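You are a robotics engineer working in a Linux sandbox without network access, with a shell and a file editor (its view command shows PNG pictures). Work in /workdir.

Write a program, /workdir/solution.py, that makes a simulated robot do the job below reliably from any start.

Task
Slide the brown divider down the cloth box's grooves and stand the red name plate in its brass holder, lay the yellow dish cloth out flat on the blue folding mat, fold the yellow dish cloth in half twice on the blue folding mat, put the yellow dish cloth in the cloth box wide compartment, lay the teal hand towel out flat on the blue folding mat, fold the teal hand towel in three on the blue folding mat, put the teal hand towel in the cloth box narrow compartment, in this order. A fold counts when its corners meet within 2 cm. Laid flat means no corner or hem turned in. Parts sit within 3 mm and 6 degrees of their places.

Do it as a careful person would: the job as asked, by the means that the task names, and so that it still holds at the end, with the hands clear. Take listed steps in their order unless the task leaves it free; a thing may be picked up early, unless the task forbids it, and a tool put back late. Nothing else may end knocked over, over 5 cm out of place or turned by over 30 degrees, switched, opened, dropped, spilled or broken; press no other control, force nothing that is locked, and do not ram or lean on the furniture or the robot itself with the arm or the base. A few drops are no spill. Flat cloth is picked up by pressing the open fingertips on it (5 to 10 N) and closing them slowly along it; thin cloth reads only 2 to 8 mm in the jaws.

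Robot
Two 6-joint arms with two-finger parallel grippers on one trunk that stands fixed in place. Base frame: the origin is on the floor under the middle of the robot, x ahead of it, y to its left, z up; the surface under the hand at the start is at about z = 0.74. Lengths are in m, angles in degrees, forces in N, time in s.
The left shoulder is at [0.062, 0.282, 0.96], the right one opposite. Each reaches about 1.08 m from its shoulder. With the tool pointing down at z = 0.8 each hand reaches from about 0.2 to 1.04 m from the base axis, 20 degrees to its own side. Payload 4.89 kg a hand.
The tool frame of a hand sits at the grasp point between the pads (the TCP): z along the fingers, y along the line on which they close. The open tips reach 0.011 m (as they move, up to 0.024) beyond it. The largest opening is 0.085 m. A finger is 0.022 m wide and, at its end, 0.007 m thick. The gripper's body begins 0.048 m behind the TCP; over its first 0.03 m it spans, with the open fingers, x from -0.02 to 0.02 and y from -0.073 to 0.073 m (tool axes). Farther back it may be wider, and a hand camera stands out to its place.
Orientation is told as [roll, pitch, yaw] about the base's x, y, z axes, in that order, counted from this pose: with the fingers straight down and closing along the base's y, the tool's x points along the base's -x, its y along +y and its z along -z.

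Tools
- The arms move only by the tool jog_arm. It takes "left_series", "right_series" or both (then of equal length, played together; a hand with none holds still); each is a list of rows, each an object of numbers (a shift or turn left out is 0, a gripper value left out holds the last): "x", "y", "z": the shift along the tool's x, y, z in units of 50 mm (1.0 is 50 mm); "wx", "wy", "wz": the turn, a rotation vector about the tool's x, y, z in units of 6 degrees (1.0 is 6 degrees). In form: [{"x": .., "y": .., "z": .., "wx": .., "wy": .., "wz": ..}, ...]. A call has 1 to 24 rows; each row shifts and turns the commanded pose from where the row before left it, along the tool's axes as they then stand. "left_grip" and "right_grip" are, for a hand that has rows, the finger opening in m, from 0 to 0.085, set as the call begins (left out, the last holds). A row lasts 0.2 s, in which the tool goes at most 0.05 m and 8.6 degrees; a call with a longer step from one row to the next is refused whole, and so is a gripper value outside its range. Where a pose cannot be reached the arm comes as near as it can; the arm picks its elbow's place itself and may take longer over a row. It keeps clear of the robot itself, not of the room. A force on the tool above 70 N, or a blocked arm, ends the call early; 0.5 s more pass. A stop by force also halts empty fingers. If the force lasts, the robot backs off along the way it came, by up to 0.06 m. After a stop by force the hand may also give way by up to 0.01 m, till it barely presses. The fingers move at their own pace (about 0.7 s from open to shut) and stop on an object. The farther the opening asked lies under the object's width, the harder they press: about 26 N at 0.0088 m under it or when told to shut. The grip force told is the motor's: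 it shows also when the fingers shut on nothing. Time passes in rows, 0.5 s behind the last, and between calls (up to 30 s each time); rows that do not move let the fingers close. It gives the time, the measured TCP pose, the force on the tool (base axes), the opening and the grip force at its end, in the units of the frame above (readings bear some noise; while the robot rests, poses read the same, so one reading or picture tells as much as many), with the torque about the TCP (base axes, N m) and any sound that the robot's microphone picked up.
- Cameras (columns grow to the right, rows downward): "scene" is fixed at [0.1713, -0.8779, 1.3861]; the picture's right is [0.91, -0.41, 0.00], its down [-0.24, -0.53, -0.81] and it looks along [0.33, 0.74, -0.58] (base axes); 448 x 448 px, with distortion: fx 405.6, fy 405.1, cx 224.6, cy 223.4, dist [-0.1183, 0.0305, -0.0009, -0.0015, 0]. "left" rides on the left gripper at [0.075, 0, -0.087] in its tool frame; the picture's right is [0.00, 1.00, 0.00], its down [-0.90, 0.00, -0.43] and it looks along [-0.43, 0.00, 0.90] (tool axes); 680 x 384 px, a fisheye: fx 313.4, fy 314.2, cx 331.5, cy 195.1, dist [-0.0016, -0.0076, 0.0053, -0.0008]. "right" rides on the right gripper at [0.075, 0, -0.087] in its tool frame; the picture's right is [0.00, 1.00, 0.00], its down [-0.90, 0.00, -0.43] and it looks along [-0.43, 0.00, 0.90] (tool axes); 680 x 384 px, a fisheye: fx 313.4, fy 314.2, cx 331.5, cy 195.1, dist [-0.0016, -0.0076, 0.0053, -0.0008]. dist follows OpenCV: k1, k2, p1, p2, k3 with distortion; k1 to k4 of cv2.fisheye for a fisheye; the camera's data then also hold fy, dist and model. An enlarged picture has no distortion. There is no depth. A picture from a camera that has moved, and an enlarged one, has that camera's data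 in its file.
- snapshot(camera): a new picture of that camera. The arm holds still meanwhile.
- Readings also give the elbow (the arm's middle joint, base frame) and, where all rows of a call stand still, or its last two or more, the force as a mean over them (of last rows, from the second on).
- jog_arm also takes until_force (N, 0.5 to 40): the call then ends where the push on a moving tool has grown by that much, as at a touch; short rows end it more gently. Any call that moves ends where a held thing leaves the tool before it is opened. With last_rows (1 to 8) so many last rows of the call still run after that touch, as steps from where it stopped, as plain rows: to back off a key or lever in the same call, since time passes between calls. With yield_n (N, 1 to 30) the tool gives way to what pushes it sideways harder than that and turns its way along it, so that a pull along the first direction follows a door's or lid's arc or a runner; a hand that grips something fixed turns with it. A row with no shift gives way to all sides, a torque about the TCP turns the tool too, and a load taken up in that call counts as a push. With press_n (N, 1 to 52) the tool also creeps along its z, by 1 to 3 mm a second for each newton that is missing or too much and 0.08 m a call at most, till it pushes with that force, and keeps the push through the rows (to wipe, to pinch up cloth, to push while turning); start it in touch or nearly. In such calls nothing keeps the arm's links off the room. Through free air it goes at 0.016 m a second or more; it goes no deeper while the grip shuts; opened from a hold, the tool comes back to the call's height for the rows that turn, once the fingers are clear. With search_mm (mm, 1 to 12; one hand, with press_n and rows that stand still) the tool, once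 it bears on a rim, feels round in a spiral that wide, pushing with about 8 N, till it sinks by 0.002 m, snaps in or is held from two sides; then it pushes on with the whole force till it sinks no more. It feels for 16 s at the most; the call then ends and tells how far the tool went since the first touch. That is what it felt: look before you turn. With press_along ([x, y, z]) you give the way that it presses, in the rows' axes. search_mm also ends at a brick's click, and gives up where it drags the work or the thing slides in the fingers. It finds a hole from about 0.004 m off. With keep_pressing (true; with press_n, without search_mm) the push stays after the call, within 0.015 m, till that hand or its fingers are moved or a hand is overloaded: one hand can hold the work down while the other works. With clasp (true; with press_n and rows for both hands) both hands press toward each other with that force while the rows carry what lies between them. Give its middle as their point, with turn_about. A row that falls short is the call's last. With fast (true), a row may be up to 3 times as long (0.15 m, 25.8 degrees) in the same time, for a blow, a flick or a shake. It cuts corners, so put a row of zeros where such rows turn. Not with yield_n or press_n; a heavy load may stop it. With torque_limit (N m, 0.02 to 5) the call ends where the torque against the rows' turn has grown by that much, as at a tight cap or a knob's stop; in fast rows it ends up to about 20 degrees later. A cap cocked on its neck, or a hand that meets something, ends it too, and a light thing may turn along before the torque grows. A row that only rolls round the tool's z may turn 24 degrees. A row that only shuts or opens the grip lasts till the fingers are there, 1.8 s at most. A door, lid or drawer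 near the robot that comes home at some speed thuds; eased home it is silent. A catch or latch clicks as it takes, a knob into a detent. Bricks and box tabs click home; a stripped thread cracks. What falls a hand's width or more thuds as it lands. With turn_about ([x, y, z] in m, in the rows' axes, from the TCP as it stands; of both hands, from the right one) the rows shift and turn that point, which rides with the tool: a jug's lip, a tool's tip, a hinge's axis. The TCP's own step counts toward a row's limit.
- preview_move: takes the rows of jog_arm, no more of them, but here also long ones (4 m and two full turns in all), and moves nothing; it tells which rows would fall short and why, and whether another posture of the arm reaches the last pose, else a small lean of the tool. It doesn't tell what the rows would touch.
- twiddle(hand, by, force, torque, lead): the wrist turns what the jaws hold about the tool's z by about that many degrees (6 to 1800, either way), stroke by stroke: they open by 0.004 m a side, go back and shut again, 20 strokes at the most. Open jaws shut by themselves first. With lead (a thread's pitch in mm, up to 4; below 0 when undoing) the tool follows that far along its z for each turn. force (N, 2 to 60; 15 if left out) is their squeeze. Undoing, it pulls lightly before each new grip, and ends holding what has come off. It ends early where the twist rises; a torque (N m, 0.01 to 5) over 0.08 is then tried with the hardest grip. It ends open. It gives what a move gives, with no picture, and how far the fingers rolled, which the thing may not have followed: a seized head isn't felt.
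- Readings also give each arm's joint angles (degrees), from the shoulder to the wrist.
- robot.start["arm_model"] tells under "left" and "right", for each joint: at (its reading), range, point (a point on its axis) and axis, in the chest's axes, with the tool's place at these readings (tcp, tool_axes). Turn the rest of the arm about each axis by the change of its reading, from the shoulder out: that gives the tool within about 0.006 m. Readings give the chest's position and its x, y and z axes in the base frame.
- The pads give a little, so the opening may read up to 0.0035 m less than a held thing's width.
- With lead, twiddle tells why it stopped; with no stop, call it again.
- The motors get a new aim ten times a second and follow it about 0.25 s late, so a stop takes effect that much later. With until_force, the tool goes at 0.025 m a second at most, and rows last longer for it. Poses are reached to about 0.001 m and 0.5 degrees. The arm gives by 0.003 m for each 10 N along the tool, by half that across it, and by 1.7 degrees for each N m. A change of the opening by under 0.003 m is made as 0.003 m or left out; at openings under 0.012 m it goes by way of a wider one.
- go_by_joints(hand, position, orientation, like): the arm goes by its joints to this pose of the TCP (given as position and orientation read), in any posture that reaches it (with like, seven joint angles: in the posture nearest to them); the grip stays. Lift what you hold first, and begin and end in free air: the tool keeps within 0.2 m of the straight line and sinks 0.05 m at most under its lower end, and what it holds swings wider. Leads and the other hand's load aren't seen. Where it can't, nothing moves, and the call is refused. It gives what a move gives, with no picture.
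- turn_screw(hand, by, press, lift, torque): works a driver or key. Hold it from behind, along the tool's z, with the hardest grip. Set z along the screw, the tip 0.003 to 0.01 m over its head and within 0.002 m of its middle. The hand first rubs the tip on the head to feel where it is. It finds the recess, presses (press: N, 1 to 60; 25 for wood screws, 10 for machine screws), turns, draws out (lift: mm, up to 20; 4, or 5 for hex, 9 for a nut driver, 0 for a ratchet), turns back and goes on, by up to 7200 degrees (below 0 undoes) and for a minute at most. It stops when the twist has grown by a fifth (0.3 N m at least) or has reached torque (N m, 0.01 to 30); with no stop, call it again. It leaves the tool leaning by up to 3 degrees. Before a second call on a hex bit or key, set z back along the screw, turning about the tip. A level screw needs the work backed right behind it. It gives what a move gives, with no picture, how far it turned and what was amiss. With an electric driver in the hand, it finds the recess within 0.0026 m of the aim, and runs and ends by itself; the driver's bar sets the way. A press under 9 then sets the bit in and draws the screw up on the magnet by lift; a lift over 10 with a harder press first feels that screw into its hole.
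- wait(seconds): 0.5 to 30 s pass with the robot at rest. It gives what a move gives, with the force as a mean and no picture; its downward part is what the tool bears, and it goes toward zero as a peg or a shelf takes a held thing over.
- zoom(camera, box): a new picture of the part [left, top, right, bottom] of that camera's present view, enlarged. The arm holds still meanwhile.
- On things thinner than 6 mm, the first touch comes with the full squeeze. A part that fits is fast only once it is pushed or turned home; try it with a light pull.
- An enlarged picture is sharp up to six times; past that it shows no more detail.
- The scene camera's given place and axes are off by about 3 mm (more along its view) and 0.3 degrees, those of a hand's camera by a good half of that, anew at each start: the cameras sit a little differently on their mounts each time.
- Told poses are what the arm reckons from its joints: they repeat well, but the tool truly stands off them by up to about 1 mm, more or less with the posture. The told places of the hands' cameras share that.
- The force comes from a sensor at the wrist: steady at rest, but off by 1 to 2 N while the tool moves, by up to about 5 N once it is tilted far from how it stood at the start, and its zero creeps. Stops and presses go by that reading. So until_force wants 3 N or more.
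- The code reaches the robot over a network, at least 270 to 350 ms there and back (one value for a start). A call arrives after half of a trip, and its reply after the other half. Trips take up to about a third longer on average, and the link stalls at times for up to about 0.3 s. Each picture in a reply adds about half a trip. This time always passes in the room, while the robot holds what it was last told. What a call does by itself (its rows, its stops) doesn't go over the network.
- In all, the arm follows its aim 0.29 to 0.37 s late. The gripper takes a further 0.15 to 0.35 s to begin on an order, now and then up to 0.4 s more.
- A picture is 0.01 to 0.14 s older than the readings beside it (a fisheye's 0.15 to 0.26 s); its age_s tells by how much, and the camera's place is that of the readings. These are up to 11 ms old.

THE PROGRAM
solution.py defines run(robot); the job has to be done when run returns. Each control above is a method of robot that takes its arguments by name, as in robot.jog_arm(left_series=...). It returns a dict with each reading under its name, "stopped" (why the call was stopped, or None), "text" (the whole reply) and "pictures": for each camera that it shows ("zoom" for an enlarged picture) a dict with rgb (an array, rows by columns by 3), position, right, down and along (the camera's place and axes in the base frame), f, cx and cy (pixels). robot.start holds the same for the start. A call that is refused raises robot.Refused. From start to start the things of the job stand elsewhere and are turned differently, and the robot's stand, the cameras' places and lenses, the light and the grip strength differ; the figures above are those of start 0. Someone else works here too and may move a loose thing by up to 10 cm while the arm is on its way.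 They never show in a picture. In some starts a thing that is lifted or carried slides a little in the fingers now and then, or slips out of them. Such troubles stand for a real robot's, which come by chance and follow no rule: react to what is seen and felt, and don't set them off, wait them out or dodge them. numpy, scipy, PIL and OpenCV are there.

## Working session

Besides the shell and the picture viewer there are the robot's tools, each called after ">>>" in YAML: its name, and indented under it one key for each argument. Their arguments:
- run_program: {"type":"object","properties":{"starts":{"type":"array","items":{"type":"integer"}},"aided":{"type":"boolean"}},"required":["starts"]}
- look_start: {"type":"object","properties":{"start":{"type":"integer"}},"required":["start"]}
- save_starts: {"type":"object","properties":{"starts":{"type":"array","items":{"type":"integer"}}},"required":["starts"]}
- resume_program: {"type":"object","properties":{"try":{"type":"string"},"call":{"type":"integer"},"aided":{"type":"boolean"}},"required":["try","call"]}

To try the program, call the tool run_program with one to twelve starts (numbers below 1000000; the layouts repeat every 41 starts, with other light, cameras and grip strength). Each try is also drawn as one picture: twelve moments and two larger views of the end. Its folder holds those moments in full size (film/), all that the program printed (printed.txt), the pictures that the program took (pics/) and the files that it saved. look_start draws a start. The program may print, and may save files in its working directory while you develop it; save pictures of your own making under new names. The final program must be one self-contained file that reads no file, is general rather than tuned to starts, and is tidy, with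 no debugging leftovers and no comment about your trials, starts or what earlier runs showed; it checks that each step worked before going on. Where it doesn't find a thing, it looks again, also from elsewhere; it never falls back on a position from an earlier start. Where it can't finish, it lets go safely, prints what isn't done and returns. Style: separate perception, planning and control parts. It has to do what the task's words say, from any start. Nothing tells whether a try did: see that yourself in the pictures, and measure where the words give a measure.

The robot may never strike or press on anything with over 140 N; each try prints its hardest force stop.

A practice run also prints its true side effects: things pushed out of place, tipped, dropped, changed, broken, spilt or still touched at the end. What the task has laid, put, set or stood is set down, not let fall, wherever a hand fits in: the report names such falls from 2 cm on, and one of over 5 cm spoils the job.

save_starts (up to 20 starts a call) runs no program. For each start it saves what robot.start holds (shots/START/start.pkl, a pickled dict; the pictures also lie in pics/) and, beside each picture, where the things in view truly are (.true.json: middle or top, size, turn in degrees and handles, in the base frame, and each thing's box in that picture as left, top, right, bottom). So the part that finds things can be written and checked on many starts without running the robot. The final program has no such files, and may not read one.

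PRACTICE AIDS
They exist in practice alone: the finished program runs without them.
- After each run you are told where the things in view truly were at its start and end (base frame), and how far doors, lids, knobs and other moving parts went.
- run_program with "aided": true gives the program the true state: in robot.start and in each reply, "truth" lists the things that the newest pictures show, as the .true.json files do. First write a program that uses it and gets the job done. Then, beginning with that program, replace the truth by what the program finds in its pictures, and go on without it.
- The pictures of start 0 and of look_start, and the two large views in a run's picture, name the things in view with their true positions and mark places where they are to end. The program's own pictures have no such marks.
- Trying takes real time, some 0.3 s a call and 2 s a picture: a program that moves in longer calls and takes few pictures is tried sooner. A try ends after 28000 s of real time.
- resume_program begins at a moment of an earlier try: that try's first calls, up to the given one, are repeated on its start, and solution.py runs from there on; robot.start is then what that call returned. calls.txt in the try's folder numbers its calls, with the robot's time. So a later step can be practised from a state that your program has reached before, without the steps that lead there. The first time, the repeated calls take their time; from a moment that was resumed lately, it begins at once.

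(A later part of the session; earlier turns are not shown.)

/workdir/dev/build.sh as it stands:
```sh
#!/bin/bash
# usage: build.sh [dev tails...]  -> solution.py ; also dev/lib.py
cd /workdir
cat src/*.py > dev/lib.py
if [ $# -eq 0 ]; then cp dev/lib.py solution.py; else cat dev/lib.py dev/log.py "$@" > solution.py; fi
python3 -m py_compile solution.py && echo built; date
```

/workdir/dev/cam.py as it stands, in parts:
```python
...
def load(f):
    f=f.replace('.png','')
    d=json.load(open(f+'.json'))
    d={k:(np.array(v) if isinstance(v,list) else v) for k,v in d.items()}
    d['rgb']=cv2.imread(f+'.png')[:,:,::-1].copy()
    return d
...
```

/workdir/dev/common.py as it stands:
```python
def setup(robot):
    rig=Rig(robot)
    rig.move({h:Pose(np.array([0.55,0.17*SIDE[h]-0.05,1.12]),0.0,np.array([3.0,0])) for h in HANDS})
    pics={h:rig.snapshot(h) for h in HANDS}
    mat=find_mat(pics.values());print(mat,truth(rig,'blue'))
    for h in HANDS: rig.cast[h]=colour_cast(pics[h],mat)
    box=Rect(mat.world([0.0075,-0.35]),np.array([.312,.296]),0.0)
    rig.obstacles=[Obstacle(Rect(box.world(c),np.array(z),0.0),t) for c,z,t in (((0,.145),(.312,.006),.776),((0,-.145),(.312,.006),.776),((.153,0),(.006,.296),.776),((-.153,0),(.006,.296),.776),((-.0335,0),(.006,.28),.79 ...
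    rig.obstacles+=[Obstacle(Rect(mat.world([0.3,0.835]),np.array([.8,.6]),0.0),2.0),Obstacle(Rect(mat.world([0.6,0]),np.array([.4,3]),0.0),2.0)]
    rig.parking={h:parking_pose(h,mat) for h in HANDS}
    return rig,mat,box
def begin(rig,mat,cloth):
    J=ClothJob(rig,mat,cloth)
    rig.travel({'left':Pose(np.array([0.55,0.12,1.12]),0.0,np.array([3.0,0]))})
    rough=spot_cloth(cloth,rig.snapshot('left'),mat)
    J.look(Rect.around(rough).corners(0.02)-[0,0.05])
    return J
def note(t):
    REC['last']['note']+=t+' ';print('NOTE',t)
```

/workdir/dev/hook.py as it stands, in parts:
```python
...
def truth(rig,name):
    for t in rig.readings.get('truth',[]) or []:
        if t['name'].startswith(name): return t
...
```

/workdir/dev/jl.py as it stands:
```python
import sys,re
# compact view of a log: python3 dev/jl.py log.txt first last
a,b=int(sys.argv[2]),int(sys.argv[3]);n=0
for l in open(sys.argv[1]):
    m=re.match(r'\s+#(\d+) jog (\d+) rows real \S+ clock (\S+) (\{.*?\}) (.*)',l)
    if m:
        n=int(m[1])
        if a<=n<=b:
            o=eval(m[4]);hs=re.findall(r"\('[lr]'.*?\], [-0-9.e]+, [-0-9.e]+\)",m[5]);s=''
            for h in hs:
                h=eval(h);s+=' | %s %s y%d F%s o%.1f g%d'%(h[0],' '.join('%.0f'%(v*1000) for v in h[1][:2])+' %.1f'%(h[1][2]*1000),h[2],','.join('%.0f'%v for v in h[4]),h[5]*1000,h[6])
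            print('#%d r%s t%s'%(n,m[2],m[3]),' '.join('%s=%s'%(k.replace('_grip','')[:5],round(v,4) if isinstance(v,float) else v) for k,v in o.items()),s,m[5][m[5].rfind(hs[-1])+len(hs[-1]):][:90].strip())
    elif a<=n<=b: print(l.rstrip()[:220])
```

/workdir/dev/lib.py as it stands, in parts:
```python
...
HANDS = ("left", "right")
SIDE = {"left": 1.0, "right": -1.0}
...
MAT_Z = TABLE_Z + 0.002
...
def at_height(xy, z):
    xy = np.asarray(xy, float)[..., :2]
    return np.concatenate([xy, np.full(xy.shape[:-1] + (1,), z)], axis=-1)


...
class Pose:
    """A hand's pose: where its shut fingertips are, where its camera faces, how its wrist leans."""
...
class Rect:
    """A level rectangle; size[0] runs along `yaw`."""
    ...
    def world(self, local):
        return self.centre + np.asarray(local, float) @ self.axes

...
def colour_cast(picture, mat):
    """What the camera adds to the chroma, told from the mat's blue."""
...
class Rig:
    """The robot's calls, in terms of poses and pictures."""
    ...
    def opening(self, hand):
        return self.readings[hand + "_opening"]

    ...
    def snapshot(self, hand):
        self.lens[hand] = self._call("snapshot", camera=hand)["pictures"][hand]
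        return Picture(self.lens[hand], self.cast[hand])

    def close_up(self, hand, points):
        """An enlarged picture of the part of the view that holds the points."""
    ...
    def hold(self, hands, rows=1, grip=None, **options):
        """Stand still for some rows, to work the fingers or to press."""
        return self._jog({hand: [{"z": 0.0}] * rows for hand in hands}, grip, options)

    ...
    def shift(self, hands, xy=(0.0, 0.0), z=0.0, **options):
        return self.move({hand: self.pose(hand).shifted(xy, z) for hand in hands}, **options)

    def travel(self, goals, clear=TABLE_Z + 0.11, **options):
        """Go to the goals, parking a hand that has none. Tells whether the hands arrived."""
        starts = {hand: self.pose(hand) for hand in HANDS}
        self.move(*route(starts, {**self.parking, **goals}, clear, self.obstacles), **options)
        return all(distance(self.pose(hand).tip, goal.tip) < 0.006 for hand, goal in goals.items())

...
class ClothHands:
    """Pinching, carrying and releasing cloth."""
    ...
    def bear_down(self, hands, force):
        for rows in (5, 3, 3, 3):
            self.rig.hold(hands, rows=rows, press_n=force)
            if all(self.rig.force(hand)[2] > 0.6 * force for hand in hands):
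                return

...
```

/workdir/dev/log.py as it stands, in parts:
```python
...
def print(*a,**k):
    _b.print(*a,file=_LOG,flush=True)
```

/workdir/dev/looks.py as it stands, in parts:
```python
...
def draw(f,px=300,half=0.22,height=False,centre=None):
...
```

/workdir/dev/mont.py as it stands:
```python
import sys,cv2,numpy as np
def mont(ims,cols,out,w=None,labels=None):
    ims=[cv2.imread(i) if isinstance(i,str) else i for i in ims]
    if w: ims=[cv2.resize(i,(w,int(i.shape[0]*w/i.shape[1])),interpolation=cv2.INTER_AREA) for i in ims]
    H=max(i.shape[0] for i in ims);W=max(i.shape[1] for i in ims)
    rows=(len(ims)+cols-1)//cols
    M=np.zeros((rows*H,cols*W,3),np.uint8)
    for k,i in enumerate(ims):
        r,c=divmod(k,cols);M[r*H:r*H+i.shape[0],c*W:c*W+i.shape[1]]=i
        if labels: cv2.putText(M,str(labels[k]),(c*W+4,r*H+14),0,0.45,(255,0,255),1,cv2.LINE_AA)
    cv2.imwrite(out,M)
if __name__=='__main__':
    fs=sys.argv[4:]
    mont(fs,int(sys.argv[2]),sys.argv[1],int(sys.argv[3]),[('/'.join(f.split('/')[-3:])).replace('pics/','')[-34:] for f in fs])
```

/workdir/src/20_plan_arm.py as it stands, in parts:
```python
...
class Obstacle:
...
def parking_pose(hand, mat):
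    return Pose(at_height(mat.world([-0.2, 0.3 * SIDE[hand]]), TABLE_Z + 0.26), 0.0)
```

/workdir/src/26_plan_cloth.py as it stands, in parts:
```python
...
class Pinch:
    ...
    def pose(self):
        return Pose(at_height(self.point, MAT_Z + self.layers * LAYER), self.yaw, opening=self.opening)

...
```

>>> run_program:
  starts: [0,1,2,3,4,5,6,11,13,14,17,32]
  aided: true

```text
start 0: the program ran to its end; ended at 635 s after 302 calls; force stops 0; side effects: none; picture: runs/021_start0/film.png
truly, at the start (base frame, m): brown divider middle [0.751, -0.1, 0.768], turned -98.0 degrees; red name plate middle [0.81, -0.108, 0.781], turned -98.0 degrees; yellow dish cloth middle [0.49, 0.266, 0.76], its own corners [[0.451, 0.293, 0.741], [0.48, 0.198, 0.747], [0.558, 0.242, 0.741], [0.505, 0.369, 0.741]], 23% lying open; blue folding mat top [0.52, -0.03, 0.742], turned -90.0 degrees; cloth box wide compartment top [0.587, -0.38, 0.746], turned -90.0 degrees; teal hand towel middle [0.691, 0.291, 0.754], its own corners [[0.685, 0.426, 0.741], [0.767, 0.296, 0.741], [0.752, 0.17, 0.747], [0.609, 0.3, 0.741]], 43% lying open; cloth box narrow compartment top [0.433, -0.38, 0.746], turned -90.0 degrees; cloth box middle [0.535, -0.38, 0.758], turned -90.0 degrees; slotted rest middle [0.781, -0.104, 0.749], turned -98.0 degrees
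truly, at the end (base frame, m): brown divider middle [0.751, -0.1, 0.768], turned -98.0 degrees; red name plate middle [0.81, -0.108, 0.781], turned -98.0 degrees; yellow dish cloth middle [0.56, -0.336, 0.757], its own corners [[0.66, -0.443, 0.762], [0.557, -0.285, 0.758], [0.573, -0.196, 0.75], [0.571, -0.347, 0.748]], 38% lying open; blue folding mat top [0.52, -0.03, 0.742], turned -90.0 degrees; cloth box wide compartment top [0.588, -0.38, 0.746], turned -90.0 degrees; teal hand towel middle [0.459, -0.381, 0.757], its own corners [[0.395, -0.472, 0.748], [0.432, -0.241, 0.747], [0.552, -0.277, 0.772], [0.461, -0.481, 0.75]], 56% lying open; cloth box narrow compartment top [0.434, -0.38, 0.746], turned -90.0 degrees; cloth box middle [0.535, -0.38, 0.758], turned -90.0 degrees
truly, parts that move: number thirty-four staff locker door turns from 0 (shut) to 92 (open) degrees: 0 at the start, 0 to 0 on the way, 0 at the end

start 1: the program ran to its end; ended at 627 s after 286 calls; force stops 0; side effects: none; picture: runs/021_start1/film.png
truly, at the start (base frame, m): brown divider middle [0.774, -0.19, 0.768], turned -85.0 degrees; red name plate middle [0.833, -0.185, 0.781], turned -85.0 degrees; yellow dish cloth middle [0.484, 0.157, 0.757], its own corners [[0.466, 0.166, 0.741], [0.444, 0.1, 0.743], [0.569, 0.157, 0.741], [0.481, 0.259, 0.741]], 23% lying open; blue folding mat top [0.52, -0.13, 0.742], turned -90.0 degrees; cloth box wide compartment top [0.587, -0.48, 0.746], turned -90.0 degrees; teal hand towel middle [0.7, 0.173, 0.756], its own corners [[0.721, 0.269, 0.759], [0.763, 0.196, 0.741], [0.786, 0.088, 0.741], [0.601, 0.127, 0.742]], 38% lying open; cloth box narrow compartment top [0.433, -0.48, 0.746], turned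 -90.0 degrees; cloth box middle [0.535, -0.48, 0.758], turned -90.0 degrees; slotted rest middle [0.804, -0.187, 0.749], turned -85.0 degrees
truly, at the end (base frame, m): brown divider middle [0.774, -0.19, 0.768], turned -85.0 degrees; red name plate middle [0.833, -0.185, 0.781], turned -85.0 degrees; yellow dish cloth middle [0.598, -0.5, 0.765], its own corners [[0.642, -0.417, 0.747], [0.582, -0.555, 0.755], [0.549, -0.511, 0.757], [0.614, -0.523, 0.747]], 23% lying open; blue folding mat top [0.52, -0.13, 0.742], turned -90.0 degrees; cloth box wide compartment top [0.587, -0.48, 0.746], turned -90.0 degrees; teal hand towel middle [0.462, -0.135, 0.75], its own corners [[0.524, -0.037, 0.743], [0.421, -0.022, 0.746], [0.43, -0.264, 0.743], [0.525, -0.253, 0.743]], 43% lying open; cloth box narrow compartment top [0.433, -0.48, 0.746], turned -90.0 degrees; slotted rest middle [0.804, -0.187, 0.749], turned -85.0 degrees
truly, parts that move: number thirty-four staff locker door turns from 0 (shut) to 92 (open) degrees: 0 at the start, 0 to 0 on the way, 0 at the end
Traceback (most recent call last):
  File "solution.py", line 1134, in run
    try: f(robot)
         ~^^^^^^^
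  File "solution.py", line 1240, in run
    rig.travel({h:p.shifted(z=0.005) for h,p in path[0].items()},grip=op)
                                                ~~~~^^^
TypeError: 'NoneType' object is not subscriptable

start 2: the program ran to its end; ended at 576 s after 264 calls; force stops 0; side effects: none; picture: runs/021_start2/film.png
truly, at the start (base frame, m): brown divider middle [0.935, -0.202, 0.768], turned -84.0 degrees; red name plate middle [0.994, -0.196, 0.781], turned -84.0 degrees; yellow dish cloth middle [0.603, 0.25, 0.759], its own corners [[0.589, 0.253, 0.741], [0.593, 0.186, 0.741], [0.683, 0.245, 0.741], [0.572, 0.336, 0.741]], 21% lying open; blue folding mat top [0.67, -0.08, 0.742], turned -90.0 degrees; cloth box wide compartment top [0.738, -0.43, 0.746], turned -90.0 degrees; teal hand towel middle [0.812, 0.205, 0.752], its own corners [[0.891, 0.285, 0.773], [0.884, 0.178, 0.741], [0.848, 0.086, 0.743], [0.694, 0.232, 0.742]], 44% lying open; cloth box narrow compartment top [0.584, -0.43, 0.746], turned -90.0 degrees; cloth box middle [0.685, -0.43, 0.758], turned -90.0 degrees
truly, at the end (base frame, m): brown divider middle [0.935, -0.202, 0.768], turned -84.0 degrees; red name plate middle [0.994, -0.196, 0.781], turned -84.0 degrees; yellow dish cloth middle [0.743, -0.413, 0.754], its own corners [[0.664, -0.29, 0.766], [0.734, -0.346, 0.751], [0.71, -0.443, 0.755], [0.77, -0.324, 0.754]], 30% lying open; blue folding mat top [0.67, -0.08, 0.742], turned -90.0 degrees; cloth box wide compartment top [0.738, -0.43, 0.746], turned -90.0 degrees; teal hand towel middle [0.784, 0.218, 0.748], its own corners [[0.844, 0.331, 0.741], [0.866, 0.187, 0.744], [0.814, 0.087, 0.744], [0.638, 0.222, 0.741]], 57%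 lying open; cloth box narrow compartment top [0.584, -0.43, 0.746], turned -90.0 degrees; cloth box middle [0.685, -0.43, 0.758], turned -90.0 degrees
truly, parts that move: number thirty-four staff locker door turns from 0 (shut) to 92 (open) degrees: 0 at the start, 0 to 0 on the way, 0 at the end
Traceback (most recent call last):
  File "solution.py", line 1134, in run
    try: f(robot)
         ~^^^^^^^
  File "solution.py", line 1240, in run
    rig.travel({h:p.shifted(z=0.005) for h,p in path[0].items()},grip=op)
                                                ~~~~^^^
TypeError: 'NoneType' object is not subscriptable

start 3: the program ran to its end; ended at 661 s after 297 calls; force stops 0; side effects: none; picture: runs/021_start3/film.png
truly, at the start (base frame, m): brown divider middle [0.828, -0.113, 0.768], turned -93.0 degrees; red name plate middle [0.888, -0.116, 0.781], turned -93.0 degrees; yellow dish cloth middle [0.572, 0.214, 0.756], its own corners [[0.544, 0.204, 0.741], [0.568, 0.14, 0.741], [0.624, 0.221, 0.741], [0.513, 0.308, 0.741]], 29% lying open; blue folding mat top [0.62, -0.13, 0.742], turned -90.0 degrees; cloth box wide compartment top [0.687, -0.48, 0.746], turned -90.0 degrees; teal hand towel middle [0.795, 0.177, 0.755], its own corners [[0.855, 0.257, 0.754], [0.864, 0.179, 0.741], [0.845, 0.062, 0.747], [0.692, 0.166, 0.741]], 36% lying open; cloth box narrow compartment top [0.533, -0.48, 0.746], turned -90.0 degrees; cloth box middle [0.635, -0.48, 0.758], turned -90.0 degrees; slotted rest middle [0.858, -0.114, 0.749], turned -93.0 degrees
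truly, at the end (base frame, m): brown divider middle [0.828, -0.113, 0.768], turned -93.0 degrees; red name plate middle [0.888, -0.116, 0.781], turned -93.0 degrees; yellow dish cloth middle [0.692, -0.457, 0.762], its own corners [[0.756, -0.408, 0.772], [0.708, -0.313, 0.774], [0.648, -0.401, 0.749], [0.697, -0.458, 0.747]], 37% lying open; blue folding mat top [0.62, -0.13, 0.742], turned -90.0 degrees; cloth box wide compartment top [0.688, -0.48, 0.746], turned -90.0 degrees; teal hand towel middle [0.532, -0.471, 0.757], its own corners [[0.523, -0.373, 0.747], [0.553, -0.516, 0.748], [0.568, -0.599, 0.747], [0.593, -0.381, 0.747]], 44% lying open; cloth box narrow compartment top [0.534, -0.48, 0.746], turned -90.0 degrees; cloth box middle [0.635, -0.48, 0.758], turned -90.0 degrees
truly, parts that move: number thirty-four staff locker door turns from 0 (shut) to 92 (open) degrees: 0 at the start, 0 to 0 on the way, 0 at the end

start 4: the program ran to its end; ended at 643 s after 291 calls; force stops 0; side effects: none; picture: runs/021_start4/film.png
truly, at the start (base frame, m): brown divider middle [0.798, -0.131, 0.768], turned -82.0 degrees; red name plate middle [0.857, -0.123, 0.781], turned -82.0 degrees; yellow dish cloth middle [0.527, 0.236, 0.76], its own corners [[0.515, 0.248, 0.741], [0.494, 0.167, 0.745], [0.604, 0.223, 0.741], [0.523, 0.333, 0.741]], 21% lying open; blue folding mat top [0.57, -0.03, 0.742], turned -90.0 degrees; cloth box wide compartment top [0.637, -0.38, 0.746], turned -90.0 degrees; teal hand towel middle [0.749, 0.27, 0.755], its own corners [[0.778, 0.363, 0.764], [0.818, 0.284, 0.741], [0.819, 0.158, 0.744], [0.644, 0.248, 0.741]], 41% lying open; cloth box narrow compartment top [0.483, -0.38,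 0.746], turned -90.0 degrees; cloth box middle [0.585, -0.38, 0.758], turned -90.0 degrees; slotted rest middle [0.828, -0.127, 0.749], turned -82.0 degrees
truly, at the end (base frame, m): brown divider middle [0.798, -0.131, 0.768], turned -82.0 degrees; red name plate middle [0.857, -0.123, 0.781], turned -82.0 degrees; yellow dish cloth middle [0.625, -0.343, 0.758], its own corners [[0.701, -0.339, 0.747], [0.669, -0.336, 0.756], [0.611, -0.24, 0.774], [0.654, -0.223, 0.783]], 38% lying open; blue folding mat top [0.57, -0.03, 0.742], turned -90.0 degrees; cloth box wide compartment top [0.637, -0.38, 0.746], turned -90.0 degrees; teal hand towel middle [0.52, -0.029, 0.758], its own corners [[0.488, -0.071, 0.77], [0.473, -0.055, 0.743], [0.531, -0.113, 0.744], [0.519, -0.086, 0.767]], 21% lying open; cloth box narrow compartment top [0.483, -0.38, 0.746], turned -90.0 degrees
truly, parts that move: number thirty-four staff locker door turns from 0 (shut) to 92 (open) degrees: 0 at the start, 0 to 0 on the way, 0 at the end
Traceback (most recent call last):
  File "solution.py", line 1134, in run
    try: f(robot)
         ~^^^^^^^
  File "solution.py", line 1240, in run
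    rig.travel({h:p.shifted(z=0.005) for h,p in path[0].items()},grip=op)
                                                ~~~~^^^
TypeError: 'NoneType' object is not subscriptable

start 5: the program ran to its end; ended at 612 s after 281 calls; force stops 0; side effects: none; picture: runs/021_start5/film.png
truly, at the start (base frame, m): brown divider middle [0.912, -0.01, 0.768], turned -105.0 degrees; red name plate middle [0.97, -0.026, 0.781], turned -105.0 degrees; yellow dish cloth middle [0.588, 0.305, 0.759], its own corners [[0.575, 0.319, 0.741], [0.546, 0.243, 0.743], [0.653, 0.286, 0.741], [0.567, 0.398, 0.741]], 23% lying open; blue folding mat top [0.67, 0.02, 0.742], turned -90.0 degrees; cloth box wide compartment top [0.738, -0.33, 0.746], turned -90.0 degrees; teal hand towel middle [0.805, 0.332, 0.752], its own corners [[0.843, 0.42, 0.762], [0.876, 0.336, 0.741], [0.869, 0.218, 0.743], [0.71, 0.331, 0.742]], 40% lying open; cloth box narrow compartment top [0.584, -0.33, 0.746], turned -90.0 degrees; cloth box middle [0.685, -0.33, 0.758], turned -90.0 degrees; slotted rest middle [0.941, -0.018, 0.749], turned -105.0 degrees
truly, at the end (base frame, m): brown divider middle [0.912, -0.01, 0.768], turned -105.0 degrees; red name plate middle [0.97, -0.026, 0.781], turned -105.0 degrees; yellow dish cloth middle [0.731, -0.255, 0.761], its own corners [[0.745, -0.269, 0.747], [0.706, -0.103, 0.743], [0.774, -0.133, 0.747], [0.767, -0.332, 0.752]], 44% lying open; blue folding mat top [0.67, 0.02, 0.742], turned -90.0 degrees; cloth box wide compartment top [0.738, -0.33, 0.746], turned -90.0 degrees; teal hand towel middle [0.679, -0.012, 0.745], its own corners [[0.77, 0.121, 0.745], [0.769, -0.09, 0.747], [0.578, -0.151, 0.747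], [0.552, 0.096, 0.747]], 92% lying open; cloth box narrow compartment top [0.584, -0.33, 0.746], turned -90.0 degrees
truly, parts that move: number thirty-four staff locker door turns from 0 (shut) to 92 (open) degrees: 0 at the start, 0 to 0 on the way, 0 at the end
Traceback (most recent call last):
  File "solution.py", line 1134, in run
    try: f(robot)
         ~^^^^^^^
  File "solution.py", line 1240, in run
    rig.travel({h:p.shifted(z=0.005) for h,p in path[0].items()},grip=op)
                                                ~~~~^^^
TypeError: 'NoneType' object is not subscriptable

start 6: the program ran to its end; ended at 483 s after 235 calls; force stops 0; side effects: linen oshibori is still touched; picture: runs/021_start6/film.png
truly, at the start (base frame, m): brown divider middle [0.74, 0.042, 0.768], turned -84.0 degrees; red name plate middle [0.799, 0.048, 0.781], turned -84.0 degrees; yellow dish cloth middle [0.456, 0.366, 0.758], its own corners [[0.431, 0.367, 0.741], [0.398, 0.309, 0.744], [0.526, 0.342, 0.741], [0.437, 0.468, 0.741]], 28% lying open; blue folding mat top [0.52, 0.02, 0.742], turned -90.0 degrees; cloth box wide compartment top [0.587, -0.33, 0.746], turned -90.0 degrees; teal hand towel middle [0.69, 0.371, 0.754], its own corners [[0.748, 0.451, 0.75], [0.767, 0.38, 0.741], [0.745, 0.255, 0.751], [0.575, 0.345, 0.741]], 39% lying open; cloth box narrow compartment top [0.433, -0.33, 0.746], turned -90.0 degrees; cloth box middle [0.535, -0.33, 0.758], turned -90.0 degrees; slotted rest middle [0.77, 0.045, 0.749], turned -84.0 degrees
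truly, at the end (base frame, m): brown divider middle [0.74, 0.042, 0.768], turned -84.0 degrees; red name plate middle [0.799, 0.048, 0.781], turned -84.0 degrees; yellow dish cloth middle [0.561, -0.245, 0.761], its own corners [[0.656, -0.217, 0.747], [0.526, -0.088, 0.743], [0.516, -0.159, 0.751], [0.579, -0.383, 0.747]], 57% lying open; blue folding mat top [0.52, 0.02, 0.742], turned -90.0 degrees; cloth box wide compartment top [0.588, -0.33, 0.746], turned -90.0 degrees; teal hand towel middle [0.45, -0.309, 0.82], its own corners [[0.348, -0.299, 0.75], [0.483, -0.316, 0.781], [0.415, -0.277, 0.839], [0.414, -0.327, 0.749]], 23% lying open; cloth box narrow compartment top [0.434, -0.33, 0.746], turned -90.0 degrees; cloth box middle [0.535, -0.33, 0.758], turned -90.0 degrees
truly, parts that move: number thirty-four staff locker door turns from 0 (shut) to 92 (open) degrees: 0 at the start, 0 to 0 on the way, 0 at the end
Traceback (most recent call last):
  File "solution.py", line 1134, in run
    try: f(robot)
         ~^^^^^^^
  File "solution.py", line 1240, in run
    rig.travel({h:p.shifted(z=0.005) for h,p in path[0].items()},grip=op)
                                                ~~~~^^^
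TypeError: 'NoneType' object is not subscriptable

start 11: the program ran to its end; ended at 670 s after 300 calls; force stops 0; side effects: none; picture: runs/021_start11/film.png
truly, at the start (base frame, m): brown divider middle [0.748, -0.207, 0.768], turned -78.0 degrees; red name plate middle [0.806, -0.194, 0.781], turned -78.0 degrees; yellow dish cloth middle [0.46, 0.256, 0.76], its own corners [[0.436, 0.268, 0.741], [0.45, 0.186, 0.751], [0.528, 0.235, 0.741], [0.434, 0.342, 0.741]], 24% lying open; blue folding mat top [0.52, -0.08, 0.742], turned -90.0 degrees; cloth box wide compartment top [0.588, -0.43, 0.746], turned -90.0 degrees; teal hand towel middle [0.665, 0.227, 0.752], its own corners [[0.716, 0.356, 0.741], [0.744, 0.214, 0.741], [0.709, 0.107, 0.743], [0.533, 0.205, 0.743]], 51% lying open; cloth box narrow compartment top [0.434, -0.43, 0.746], turned -90.0 degrees; cloth box middle [0.535, -0.43, 0.758], turned -90.0 degrees; slotted rest middle [0.777, -0.2, 0.749], turned -78.0 degrees
truly, at the end (base frame, m): brown divider middle [0.748, -0.207, 0.768], turned -78.0 degrees; red name plate middle [0.806, -0.194, 0.781], turned -78.0 degrees; yellow dish cloth middle [0.569, -0.433, 0.762], its own corners [[0.606, -0.369, 0.764], [0.643, -0.388, 0.748], [0.573, -0.369, 0.751], [0.493, -0.382, 0.752]], 27% lying open; blue folding mat top [0.52, -0.08, 0.742], turned -90.0 degrees; cloth box wide compartment top [0.588, -0.43, 0.746], turned -90.0 degrees; teal hand towel middle [0.519, -0.108, 0.745], its own corners [[0.636, -0.231, 0.749], [0.419, -0.216, 0.743], [0.409, 0.016, 0.743], [0.632, 0.01, 0.743]], 91% lying open; cloth box narrow compartment top [0.434, -0.43, 0.746], turned -90.0 degrees
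truly, parts that move: number thirty-four staff locker door turns from 0 (shut) to 92 (open) degrees: 0 at the start, 0 to 0 on the way, 0 at the end
Traceback (most recent call last):
  File "solution.py", line 1134, in run
    try: f(robot)
         ~^^^^^^^
  File "solution.py", line 1240, in run
    rig.travel({h:p.shifted(z=0.005) for h,p in path[0].items()},grip=op)
                                                ~~~~^^^
TypeError: 'NoneType' object is not subscriptable

start 13: the program ran to its end; ended at 665 s after 289 calls; force stops 0; side effects: none; picture: runs/021_start13/film.png
truly, at the start (base frame, m): brown divider middle [0.827, -0.055, 0.768], turned -95.0 degrees; red name plate middle [0.887, -0.06, 0.781], turned -95.0 degrees; yellow dish cloth middle [0.575, 0.342, 0.758], its own corners [[0.549, 0.331, 0.741], [0.564, 0.268, 0.743], [0.646, 0.326, 0.741], [0.543, 0.438, 0.743]], 26% lying open; blue folding mat top [0.62, -0.03, 0.742], turned -90.0 degrees; cloth box wide compartment top [0.687, -0.38, 0.746], turned -90.0 degrees; teal hand towel middle [0.752, 0.273, 0.752], its own corners [[0.809, 0.394, 0.741], [0.829, 0.259, 0.741], [0.802, 0.148, 0.744], [0.626, 0.244, 0.743]], 52% lying open; cloth box narrow compartment top [0.533, -0.38, 0.746], turned -90.0 degrees; cloth box middle [0.635, -0.38, 0.758], turned -90.0 degrees; slotted rest middle [0.857, -0.057, 0.749], turned -95.0 degrees
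truly, at the end (base frame, m): brown divider middle [0.827, -0.055, 0.768], turned -95.0 degrees; red name plate middle [0.887, -0.06, 0.781], turned -95.0 degrees; yellow dish cloth middle [0.678, -0.344, 0.759], its own corners [[0.757, -0.312, 0.751], [0.642, -0.255, 0.766], [0.611, -0.235, 0.781], [0.765, -0.34, 0.747]], 30% lying open; blue folding mat top [0.62, -0.03, 0.742], turned -90.0 degrees; cloth box wide compartment top [0.688, -0.38, 0.746], turned -90.0 degrees; teal hand towel middle [0.526, -0.376, 0.754], its own corners [[0.52, -0.255, 0.747], [0.596, -0.273, 0.747], [0.585, -0.49, 0.75], [0.486, -0.469, 0.747]], 40% lying open; cloth box narrow compartment top [0.534, -0.38, 0.746], turned -90.0 degrees; cloth box middle [0.635, -0.38, 0.758], turned -90.0 degrees
truly, parts that move: broom cupboard door turns from 0 (shut) to 108 (open) degrees: 0 at the start, 0 to 0 on the way, 0 at the end; number thirty-four staff locker door turns from 0 (shut) to 92 (open) degrees: 0 at the start, 0 to 0 on the way, 0 at the end

start 14: the program ran to its end; ended at 649 s after 282 calls; force stops 0; side effects: none; picture: runs/021_start14/film.png
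truly, at the start (base frame, m): brown divider middle [0.807, -0.002, 0.768], turned -88.0 degrees; red name plate middle [0.867, 0.0, 0.781], turned -88.0 degrees; yellow dish cloth middle [0.498, 0.352, 0.758], its own corners [[0.472, 0.369, 0.741], [0.444, 0.296, 0.746], [0.561, 0.341, 0.741], [0.466, 0.441, 0.741]], 26% lying open; blue folding mat top [0.57, 0.02, 0.742], turned -90.0 degrees; cloth box wide compartment top [0.637, -0.33, 0.746], turned -90.0 degrees; teal hand towel middle [0.74, 0.325, 0.754], its own corners [[0.782, 0.411, 0.759], [0.808, 0.333, 0.744], [0.782, 0.207, 0.741], [0.646, 0.305, 0.741]], 35% lying open; cloth box narrow compartment top [0.483, -0.33, 0.746], turned -90.0 degrees; cloth box middle [0.585, -0.33, 0.758], turned -90.0 degrees; slotted rest middle [0.837, -0.001, 0.749], turned -88.0 degrees; broom cupboard door middle [0.509, 0.85, 1.015], turned to 0.0 degrees (shut 0.0, open 108.0)
truly, at the end (base frame, m): brown divider middle [0.807, -0.002, 0.768], turned -88.0 degrees; red name plate middle [0.867, 0.0, 0.781], turned -88.0 degrees; yellow dish cloth middle [0.639, -0.293, 0.762], its own corners [[0.673, -0.152, 0.776], [0.585, -0.187, 0.779], [0.567, -0.326, 0.747], [0.643, -0.307, 0.748]], 34% lying open; blue folding mat top [0.57, 0.02, 0.742], turned -90.0 degrees; cloth box wide compartment top [0.637, -0.33, 0.746], turned -90.0 degrees; teal hand towel middle [0.514, -0.026, 0.75], its own corners [[0.497, -0.157, 0.743], [0.444, 0.082, 0.743], [0.534, 0.113, 0.743], [0.601, -0.115, 0.743]], 47% lying open; cloth box narrow compartment top [0.483, -0.33, 0.746], turned -90.0 degrees
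truly, parts that move: broom cupboard door turns from 0 (shut) to 108 (open) degrees: 0 at the start, 0 to 0 on the way, 0 at the end; number thirty-four staff locker door turns from 0 (shut) to 92 (open) degrees: 0 at the start, 0 to 0 on the way, 0 at the end
Traceback (most recent call last):
  File "solution.py", line 1134, in run
    try: f(robot)
         ~^^^^^^^
  File "solution.py", line 1240, in run
    rig.travel({h:p.shifted(z=0.005) for h,p in path[0].items()},grip=op)
                                                ~~~~^^^
TypeError: 'NoneType' object is not subscriptable

start 17: the program ran to its end; ended at 582 s after 267 calls; force stops 0; side effects: none; picture: runs/021_start17/film.png
truly, at the start (base frame, m): brown divider middle [0.89, -0.248, 0.768], turned -91.0 degrees; red name plate middle [0.95, -0.248, 0.781], turned -91.0 degrees; yellow dish cloth middle [0.609, 0.177, 0.758], its own corners [[0.587, 0.185, 0.741], [0.597, 0.119, 0.741], [0.644, 0.171, 0.741], [0.604, 0.275, 0.742]], 25% lying open; blue folding mat top [0.67, -0.13, 0.742], turned -90.0 degrees; cloth box wide compartment top [0.737, -0.48, 0.746], turned -90.0 degrees; teal hand towel middle [0.86, 0.166, 0.755], its own corners [[0.894, 0.255, 0.765], [0.931, 0.177, 0.741], [0.938, 0.064, 0.741], [0.764, 0.152, 0.741]], 38% lying open; cloth box narrow compartment top [0.583, -0.48, 0.746], turned -90.0 degrees; cloth box middle [0.685, -0.48, 0.758], turned -90.0 degrees
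truly, at the end (base frame, m): brown divider middle [0.89, -0.248, 0.768], turned -91.0 degrees; red name plate middle [0.95, -0.248, 0.781], turned -91.0 degrees; yellow dish cloth middle [0.716, -0.495, 0.763], its own corners [[0.702, -0.47, 0.759], [0.784, -0.41, 0.758], [0.709, -0.461, 0.749], [0.741, -0.419, 0.748]], 22% lying open; blue folding mat top [0.67, -0.13, 0.742], turned -90.0 degrees; cloth box wide compartment top [0.738, -0.48, 0.746], turned -90.0 degrees; teal hand towel middle [0.671, -0.14, 0.746], its own corners [[0.767, -0.013, 0.743], [0.755, -0.25, 0.743], [0.562, -0.268, 0.743], [0.563, -0.025, 0.745]], 82% lying open; cloth box narrow compartment top [0.584, -0.48, 0.746], turned -90.0 degrees
truly, parts that move: number thirty-four staff locker door turns from 0 (shut) to 92 (open) degrees: 0 at the start, 0 to 0 on the way, 0 at the end
Traceback (most recent call last):
  File "solution.py", line 1134, in run
    try: f(robot)
         ~^^^^^^^
  File "solution.py", line 1240, in run
    rig.travel({h:p.shifted(z=0.005) for h,p in path[0].items()},grip=op)
                                                ~~~~^^^
TypeError: 'NoneType' object is not subscriptable

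start 32: the program ran to its end; ended at 660 s after 318 calls; force stops 0; side effects: none; picture: runs/021_start32/film.png
truly, at the start (base frame, m): brown divider middle [0.81, -0.123, 0.768], turned -80.0 degrees; red name plate middle [0.869, -0.112, 0.781], turned -80.0 degrees; yellow dish cloth middle [0.478, 0.2, 0.759], its own corners [[0.465, 0.202, 0.741], [0.466, 0.139, 0.741], [0.564, 0.177, 0.741], [0.455, 0.29, 0.741]], 20% lying open; blue folding mat top [0.57, -0.08, 0.742], turned -90.0 degrees; cloth box wide compartment top [0.638, -0.43, 0.746], turned -90.0 degrees; teal hand towel middle [0.707, 0.198, 0.753], its own corners [[0.787, 0.307, 0.741], [0.783, 0.166, 0.741], [0.716, 0.068, 0.745], [0.572, 0.213, 0.741]], 50% lying open; cloth box narrow compartment top [0.484, -0.43, 0.746], turned -90.0 degrees; cloth box middle [0.585, -0.43, 0.758], turned -90.0 degrees
truly, at the end (base frame, m): brown divider middle [0.81, -0.123, 0.768], turned -80.0 degrees; red name plate middle [0.869, -0.112, 0.781], turned -80.0 degrees; yellow dish cloth middle [0.614, -0.42, 0.757], its own corners [[0.714, -0.439, 0.747], [0.65, -0.402, 0.747], [0.591, -0.299, 0.767], [0.539, -0.317, 0.747]], 31% lying open; blue folding mat top [0.57, -0.08, 0.742], turned -90.0 degrees; cloth box wide compartment top [0.638, -0.43, 0.746], turned -90.0 degrees; teal hand towel middle [0.505, -0.416, 0.76], its own corners [[0.425, -0.321, 0.785], [0.561, -0.301, 0.765], [0.519, -0.435, 0.747], [0.422, -0.527, 0.786]], 57% lying open; cloth box narrow compartment top [0.484, -0.43, 0.746], turned -90.0 degrees; cloth box middle [0.585, -0.43, 0.758], turned -90.0 degrees
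truly, parts that move: number thirty-four staff locker door turns from 0 (shut) to 92 (open) degrees: 0 at the start, 0 to 0 on the way, 0 at the end
```

```bash
cd /workdir && cat > dev/looks2.py <<'E'
# python3 dev/looks2.py COLS PX filter run_dirs...   filter: python expr over r (note, cloth, n, k=index within cloth)
import sys;sys.path.insert(0,'/workdir/dev')
from looks import *
from multiprocessing import Pool
def job(a): return draw(a[0],a[1],half=a[2]) if a[0] else np.zeros((a[1],a[1],3),np.uint8)
if __name__=='__main__':
    import os
    cols=int(sys.argv[1]);px=int(sys.argv[2]);fs=[];half=float(os.environ.get('HALF',0.2))
    for d in sys.argv[4:]:
        prev=''
        for f in sorted(glob.glob(d+'/look*.pkl')):
            r=pickle.load(open(f,'rb'))
            if eval(sys.argv[3],dict(note=r['note'],c=r['cloth'][0],n=r['n'],prev=prev)): fs.append(f)
            prev=r['note']
        while len(fs)%cols and not os.environ.get('FLOW'): fs.append(None)
    with Pool(2) as p: ims=p.map(job,[(f,px,half) for f in fs])
    mont(ims,cols,'/tmp/m.png')
E
python3 dev/looks2.py 11 180 "c=='y'" runs/021_start{0,1,2,3,4,5,6}
```

```text
(no output)
```

View /tmp/m.png

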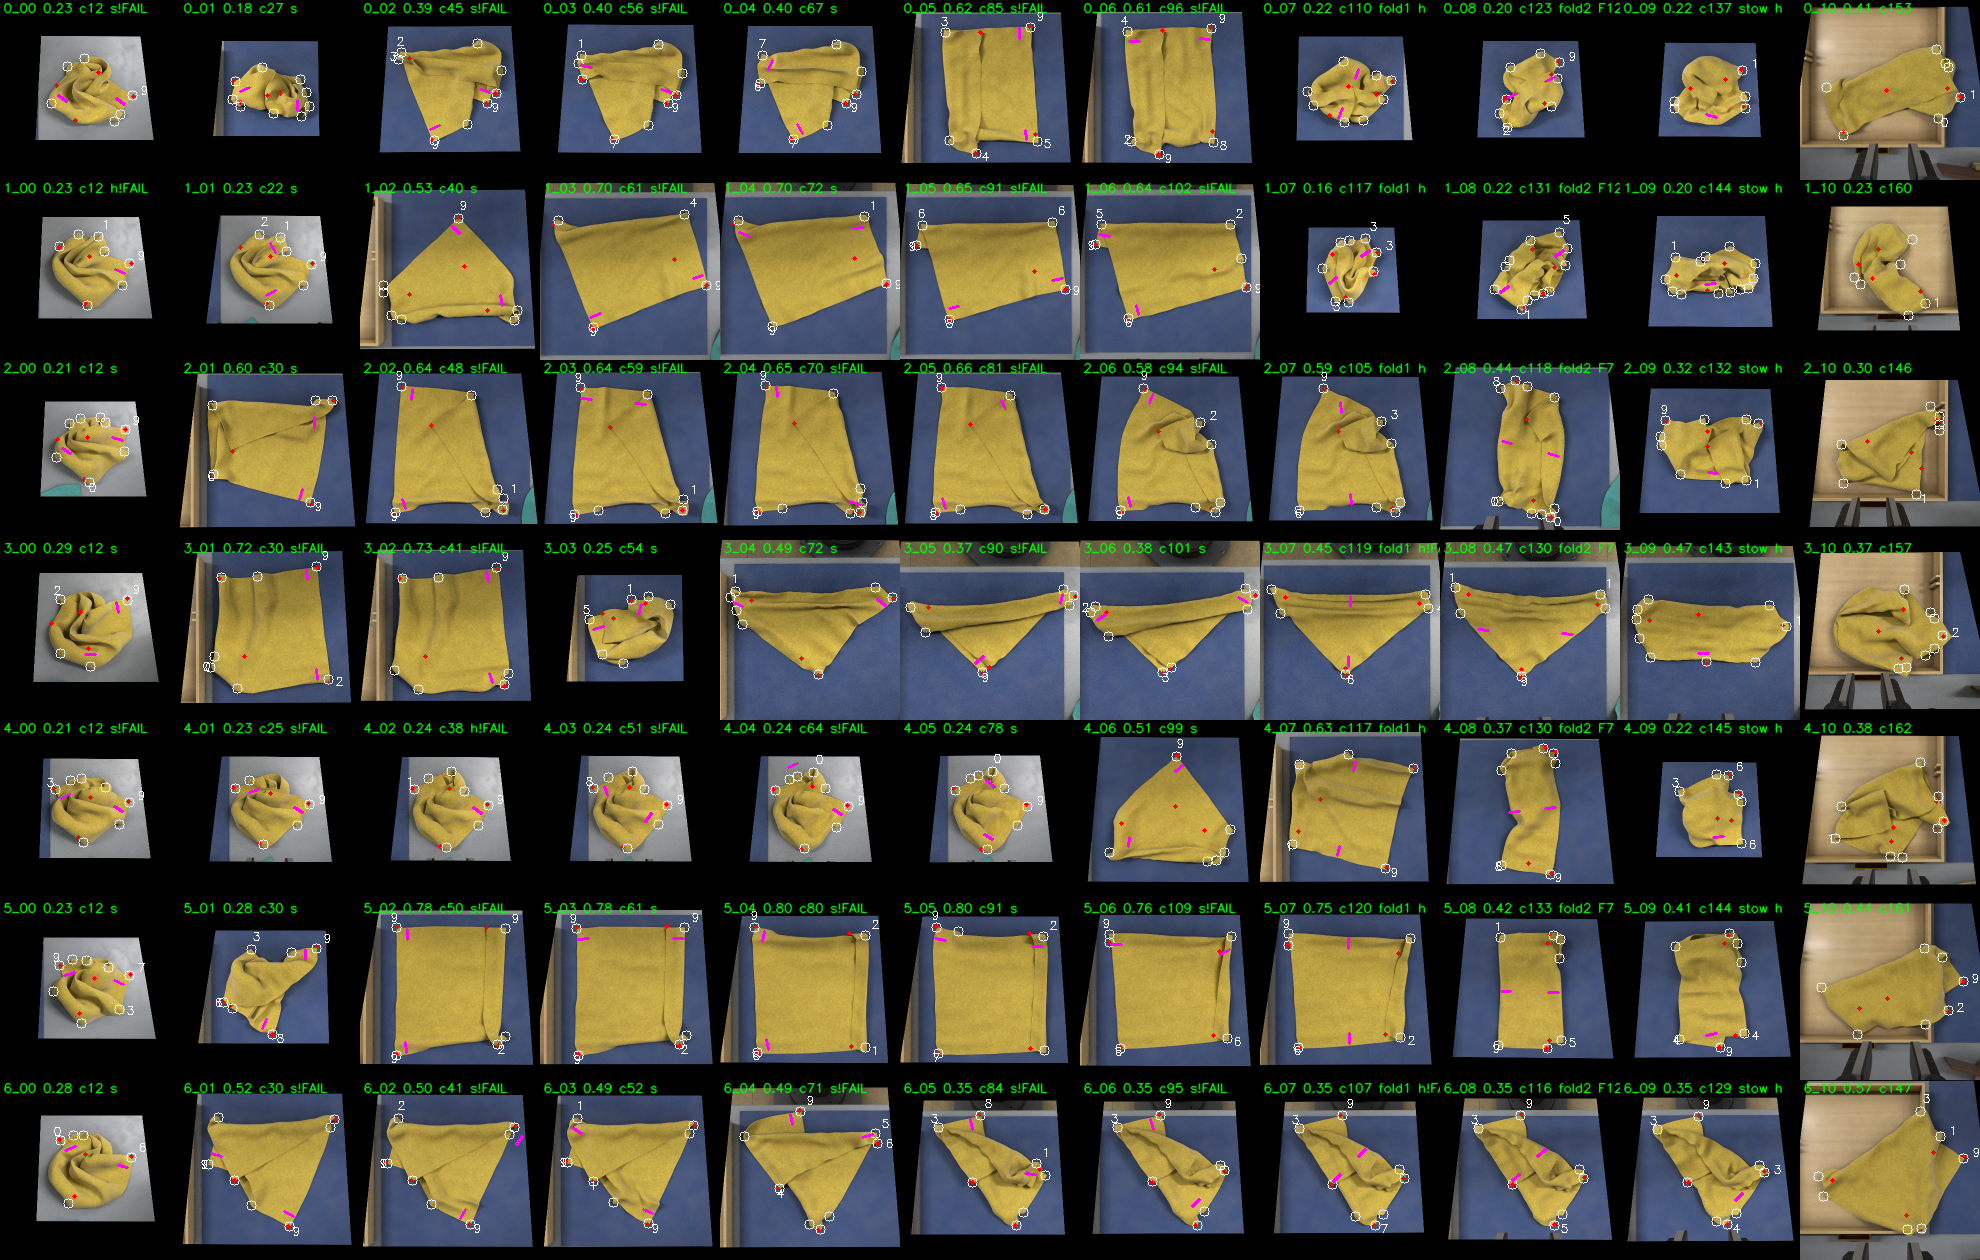

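```bash
cd /workdir && cat > dev/pinches.py <<'E'
import sys,re,glob,numpy as np
def calls(f):
    out=[]
    for l in open(f):
        m=re.match(r'\s+#(\d+) jog (\d+) rows real \S+ clock (\S+) (\{.*?\}) (.*)',l)
        if m:
            hs=[eval(h) for h in re.findall(r"\('[lr]'.*?\], [-0-9.e]+, [-0-9.e]+\)",m[5])]
            out.append(dict(n=int(m[1]),rows=int(m[2]),t=float(m[3]),o=eval(m[4]),h={h[0]:h for h in hs},txt=m[5]))
    return out
if __name__=='__main__':
  for g in sys.argv[1:]:
    res={}
    for f in sorted(glob.glob(g+'/log.txt')):
        try: C=calls(f)
        except Exception as e: continue
        for i,c in enumerate(C):
            for H in ('left','right'):
                h=H[0]
                if c['o'].get(H+'_grip')==0.0 and 'press_n' in c['o'] and h in C[i-1]['h'] and h in c['h']:
                    b=C[i-1]['h'][h];a=c['h'][h]
                    lost=i+1<len(C) and '(%s hand): the held'%H in C[i+1]['txt']
                    res.setdefault((round(b[-2]*200)*5,c['o']['press_n']),[]).append('%.1f%s'%(a[-2]*1000,'L' if lost else ''))
    for k,v in sorted(res.items()): print(g,k,'n',len(v),'fail',sum(x.endswith('L') or float(x)<0.9 for x in v),' '.join(v[:60]))
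E
python3 dev/pinches.py 'runs/00*' 'runs/01[0-4]*' 'runs/01[5-9]*' 'runs/020*' 'runs/021*'; python3 dev/jl.py runs/021_start2/log.txt 48 75 | grep -E "press" | cut -c1-200
```

```text
runs/020* (30, 6.0) n 108 fail 33 3.0 1.5L 1.9 3.0 0.0 2.2 3.3 1.9L 1.3 0.0 1.6 0.0 2.4 0.0 2.4 0.0 2.4 0.0 0.0 0.0 0.0 1.6 0.0 0.0 0.0 0.0 0.0 2.6 1.6 1.6 1.6 0.0 0.0 0.8 1.2 1.9 3.2 1.9 2.4 2.4 1.6 3.0 2.2 1.9 1.9 1.5 2.1 2.1 2.3 2.3 2.3 2.1 2.3 2.3 2.9 0.0 0.0 3.6 10.1 0.0
runs/020* (35, 6.0) n 28 fail 4 1.9 4.1L 1.5L 1.5 11.1L 5.2 2.6 1.9 1.9 1.2 2.4 3.2 4.3 1.5 2.2 1.5 2.3 2.3 2.3 1.6 1.7 2.3 6.1 3.5 1.9 2.4 0.0 5.5
runs/020* (45, 6.0) n 2 fail 0 5.9 3.9
runs/021* (25, 7.0) n 1 fail 1 3.2L
runs/021* (30, 7.0) n 377 fail 107 1.5 1.9 2.2 2.2 0.0 6.7 0.0 3.0 2.2 2.2 4.8 0.0 4.1 7.0 7.0 4.4 0.7 2.2 0.0 3.0 2.2 7.8 4.1 3.0 0.0 0.0 8.5 7.8 0.0 0.0 0.0 3.0 7.8L 4.1 1.9 3.5 2.4 1.9 8.0 0.0 2.4 2.9 0.0 6.4 2.9 1.9 1.9 4.0 1.9 3.5 7.7 6.4 4.8 2.4 8.0 0.0 0.0 3.5 8.0 7.7
runs/021* (30, np.float64(12.0)) n 10 fail 1 6.3 6.7 4.3 6.0 3.6 4.4 7.6 2.0 0.0 1.6
runs/021* (45, np.float64(7.0)) n 8 fail 0 2.6 1.9 2.3 4.9 2.5 2.8 2.4 7.2
runs/021* (45, np.float64(12.0)) n 4 fail 0 5.1 3.5 3.2 6.7
runs/021* (50, np.float64(7.0)) n 6 fail 0 1.9 5.9 2.9 2.8 2.9 9.1
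runs/021* (50, np.float64(12.0)) n 6 fail 0 6.3 6.7 5.6 5.7 7.6 2.9
#50 r5 t109.1 press=7.0  | l 542 -160 743.0 y-6 F-2,2,8 o30.4 g0 | r 786 -176 742.5 y15 F-2,-1,8 o30.4 g0 
#51 r2 t115.3 left=0.0 right=0.0 press=7.0  | l 542 -160 743.4 y-6 F-2,2,8 o0.0 g27 | r 787 -177 743.0 y15 F1,-0,7 o0.0 g0 
#52 r2 t117.2 left=0.03 right=0.03 press=3.0  | l 542 -160 743.3 y-6 F-0,-0,3 o30.1 g0 | r 786 -176 742.5 y15 F-0,1,2 o29.5 g0 
#61 r5 t133.6 press=7.0  | l 564 -50 743.4 y-95 F-0,2,7 o30.1 g0 | r 553 -170 742.5 y87 F-2,-1,9 o30.1 g0 
#62 r2 t139.8 right=0.0 left=0.0 press=7.0  | l 565 -50 743.9 y-95 F3,-1,7 o2.9 g14 | r 554 -170 743.0 y87 F-1,-0,5 o0.0 g1 
#63 r2 t141.5 right=0.03 left=0.03 press=3.0  | l 564 -50 743.3 y-95 F-1,1,4 o30.1 g0 | r 553 -170 742.8 y87 F2,0,2 o30.1 g0 
#72 r5 t160.1 press=7.0  | l 784 15 743.6 y69 F-1,1,8 o30.1 g0 | r 535 -157 742.5 y3 F-2,-0,10 o30.4 g0 
#73 r2 t166.3 right=0.0 left=0.0 press=7.0  | l 784 14 744.2 y68 F1,-1,8 o3.6 g8 | r 535 -157 743.1 y3 F-1,-1,5 o0.0 g0 
#74 r2 t168.2 right=0.03 left=0.03 press=3.0  | l 784 14 743.8 y68 F-0,-0,4 o29.5 g0 | r 535 -157 742.8 y3 F0,-0,2 o29.5 g0 
```

```bash
cd /workdir && cat >> dev/common.py <<'E'
def resume_setup(robot,mx,my):
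    rig=Rig(robot)
    mat=Rect(np.array([mx,my]),np.array([.35,.37]),0.0)
    box=Rect(mat.world([0.0075,-0.35]),np.array([.312,.296]),0.0)
    rig.obstacles=[Obstacle(Rect(box.world(c),np.array(z),0.0),t) for c,z,t in (((0,.145),(.312,.006),.776),((0,-.145),(.312,.006),.776),((.153,0),(.006,.296),.776),((-.153,0),(.006,.296),.776),((-.0335,0),(.006,.28),.791),((.1635,0),(.006,.06),.816))]
    rig.parking={h:parking_pose(h,mat) for h in HANDS}
    for h in HANDS: rig.cast[h]=colour_cast(rig.snapshot(h),mat)
    return rig,mat,box
def tipshot(rig,h,r=0.045):
    t=rig.pose(h).tip
    return rig.close_up(h,t+r*np.array([[1,1,0],[1,-1,0],[-1,1,0],[-1,-1,0],[0,0,1]]))
E
cat > dev/t11.py <<'E'
@guarded
def run(robot):
    rig,mat,box=resume_setup(robot,0.67,-0.13)
    H=ClothHands(rig)
    def corners():
        rig.snapshot('left')
        c=np.array(truth(rig,'yellow')['own_corners'])[:,:2]
        near=c[np.argsort(c[:,0])[:2]]
        return {'left':near[near[:,1].argmax()],'right':near[near[:,1].argmin()]}
    def trial(name,x,w,shot=False,pre=0.0,inset=0.016):
        poses={h:Pose(at_height(C[h]+[x,-SIDE[h]*inset],MAT_Z+0.006),90*SIDE[h],opening=w) for h in HANDS}
        rig.travel(poses,clear=MAT_Z+0.03,grip=w)
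        H.bear_down(HANDS,7.0)
        tq=[round(rig.readings[h+'_ft_torque'][1],3) for h in HANDS]
        if pre: rig.shift(HANDS,(pre,0),speed=0.03,press_n=7.0)
        rig.hold(HANDS,rows=2,grip=0.0,press_n=7.0)
        o=[rig.opening(h)*1000 for h in HANDS]
        if shot: tipshot(rig,'left');tipshot(rig,'right')
        print('TRIAL',name,'x',x,'w',w,'pre',pre,'tq',tq,np.round(o,1))
        rig.hold(HANDS,rows=2,grip=w+0.002,press_n=3.0)
        if pre: rig.shift(HANDS,(-pre,0),speed=0.03,press_n=3.0)
    rig.travel({h:Pose(np.array([0.6,-0.14+0.13*SIDE[h],0.84]),90*SIDE[h]) for h in HANDS})
    C=corners()
    for w in (0.036,0.043,0.05):
        for ph in (0,0.007,0.014): trial('ridge',0.12+ph,w,shot=(w==0.05))
    for w in (0.04,0.05):
        C=corners();trial('hemridge',w/2+0.009,w,True)
    for d in (0.025,0.032,0.04):
        for pre in (0,1):
            w=d+0.008
            C=corners();trial('edge',d-w/2,w,True,pre*w/2)
    print(corners())
E
dev/build.sh dev/hook.py dev/rec.py dev/common.py dev/t11.py
```

```text
built
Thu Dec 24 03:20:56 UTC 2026
```

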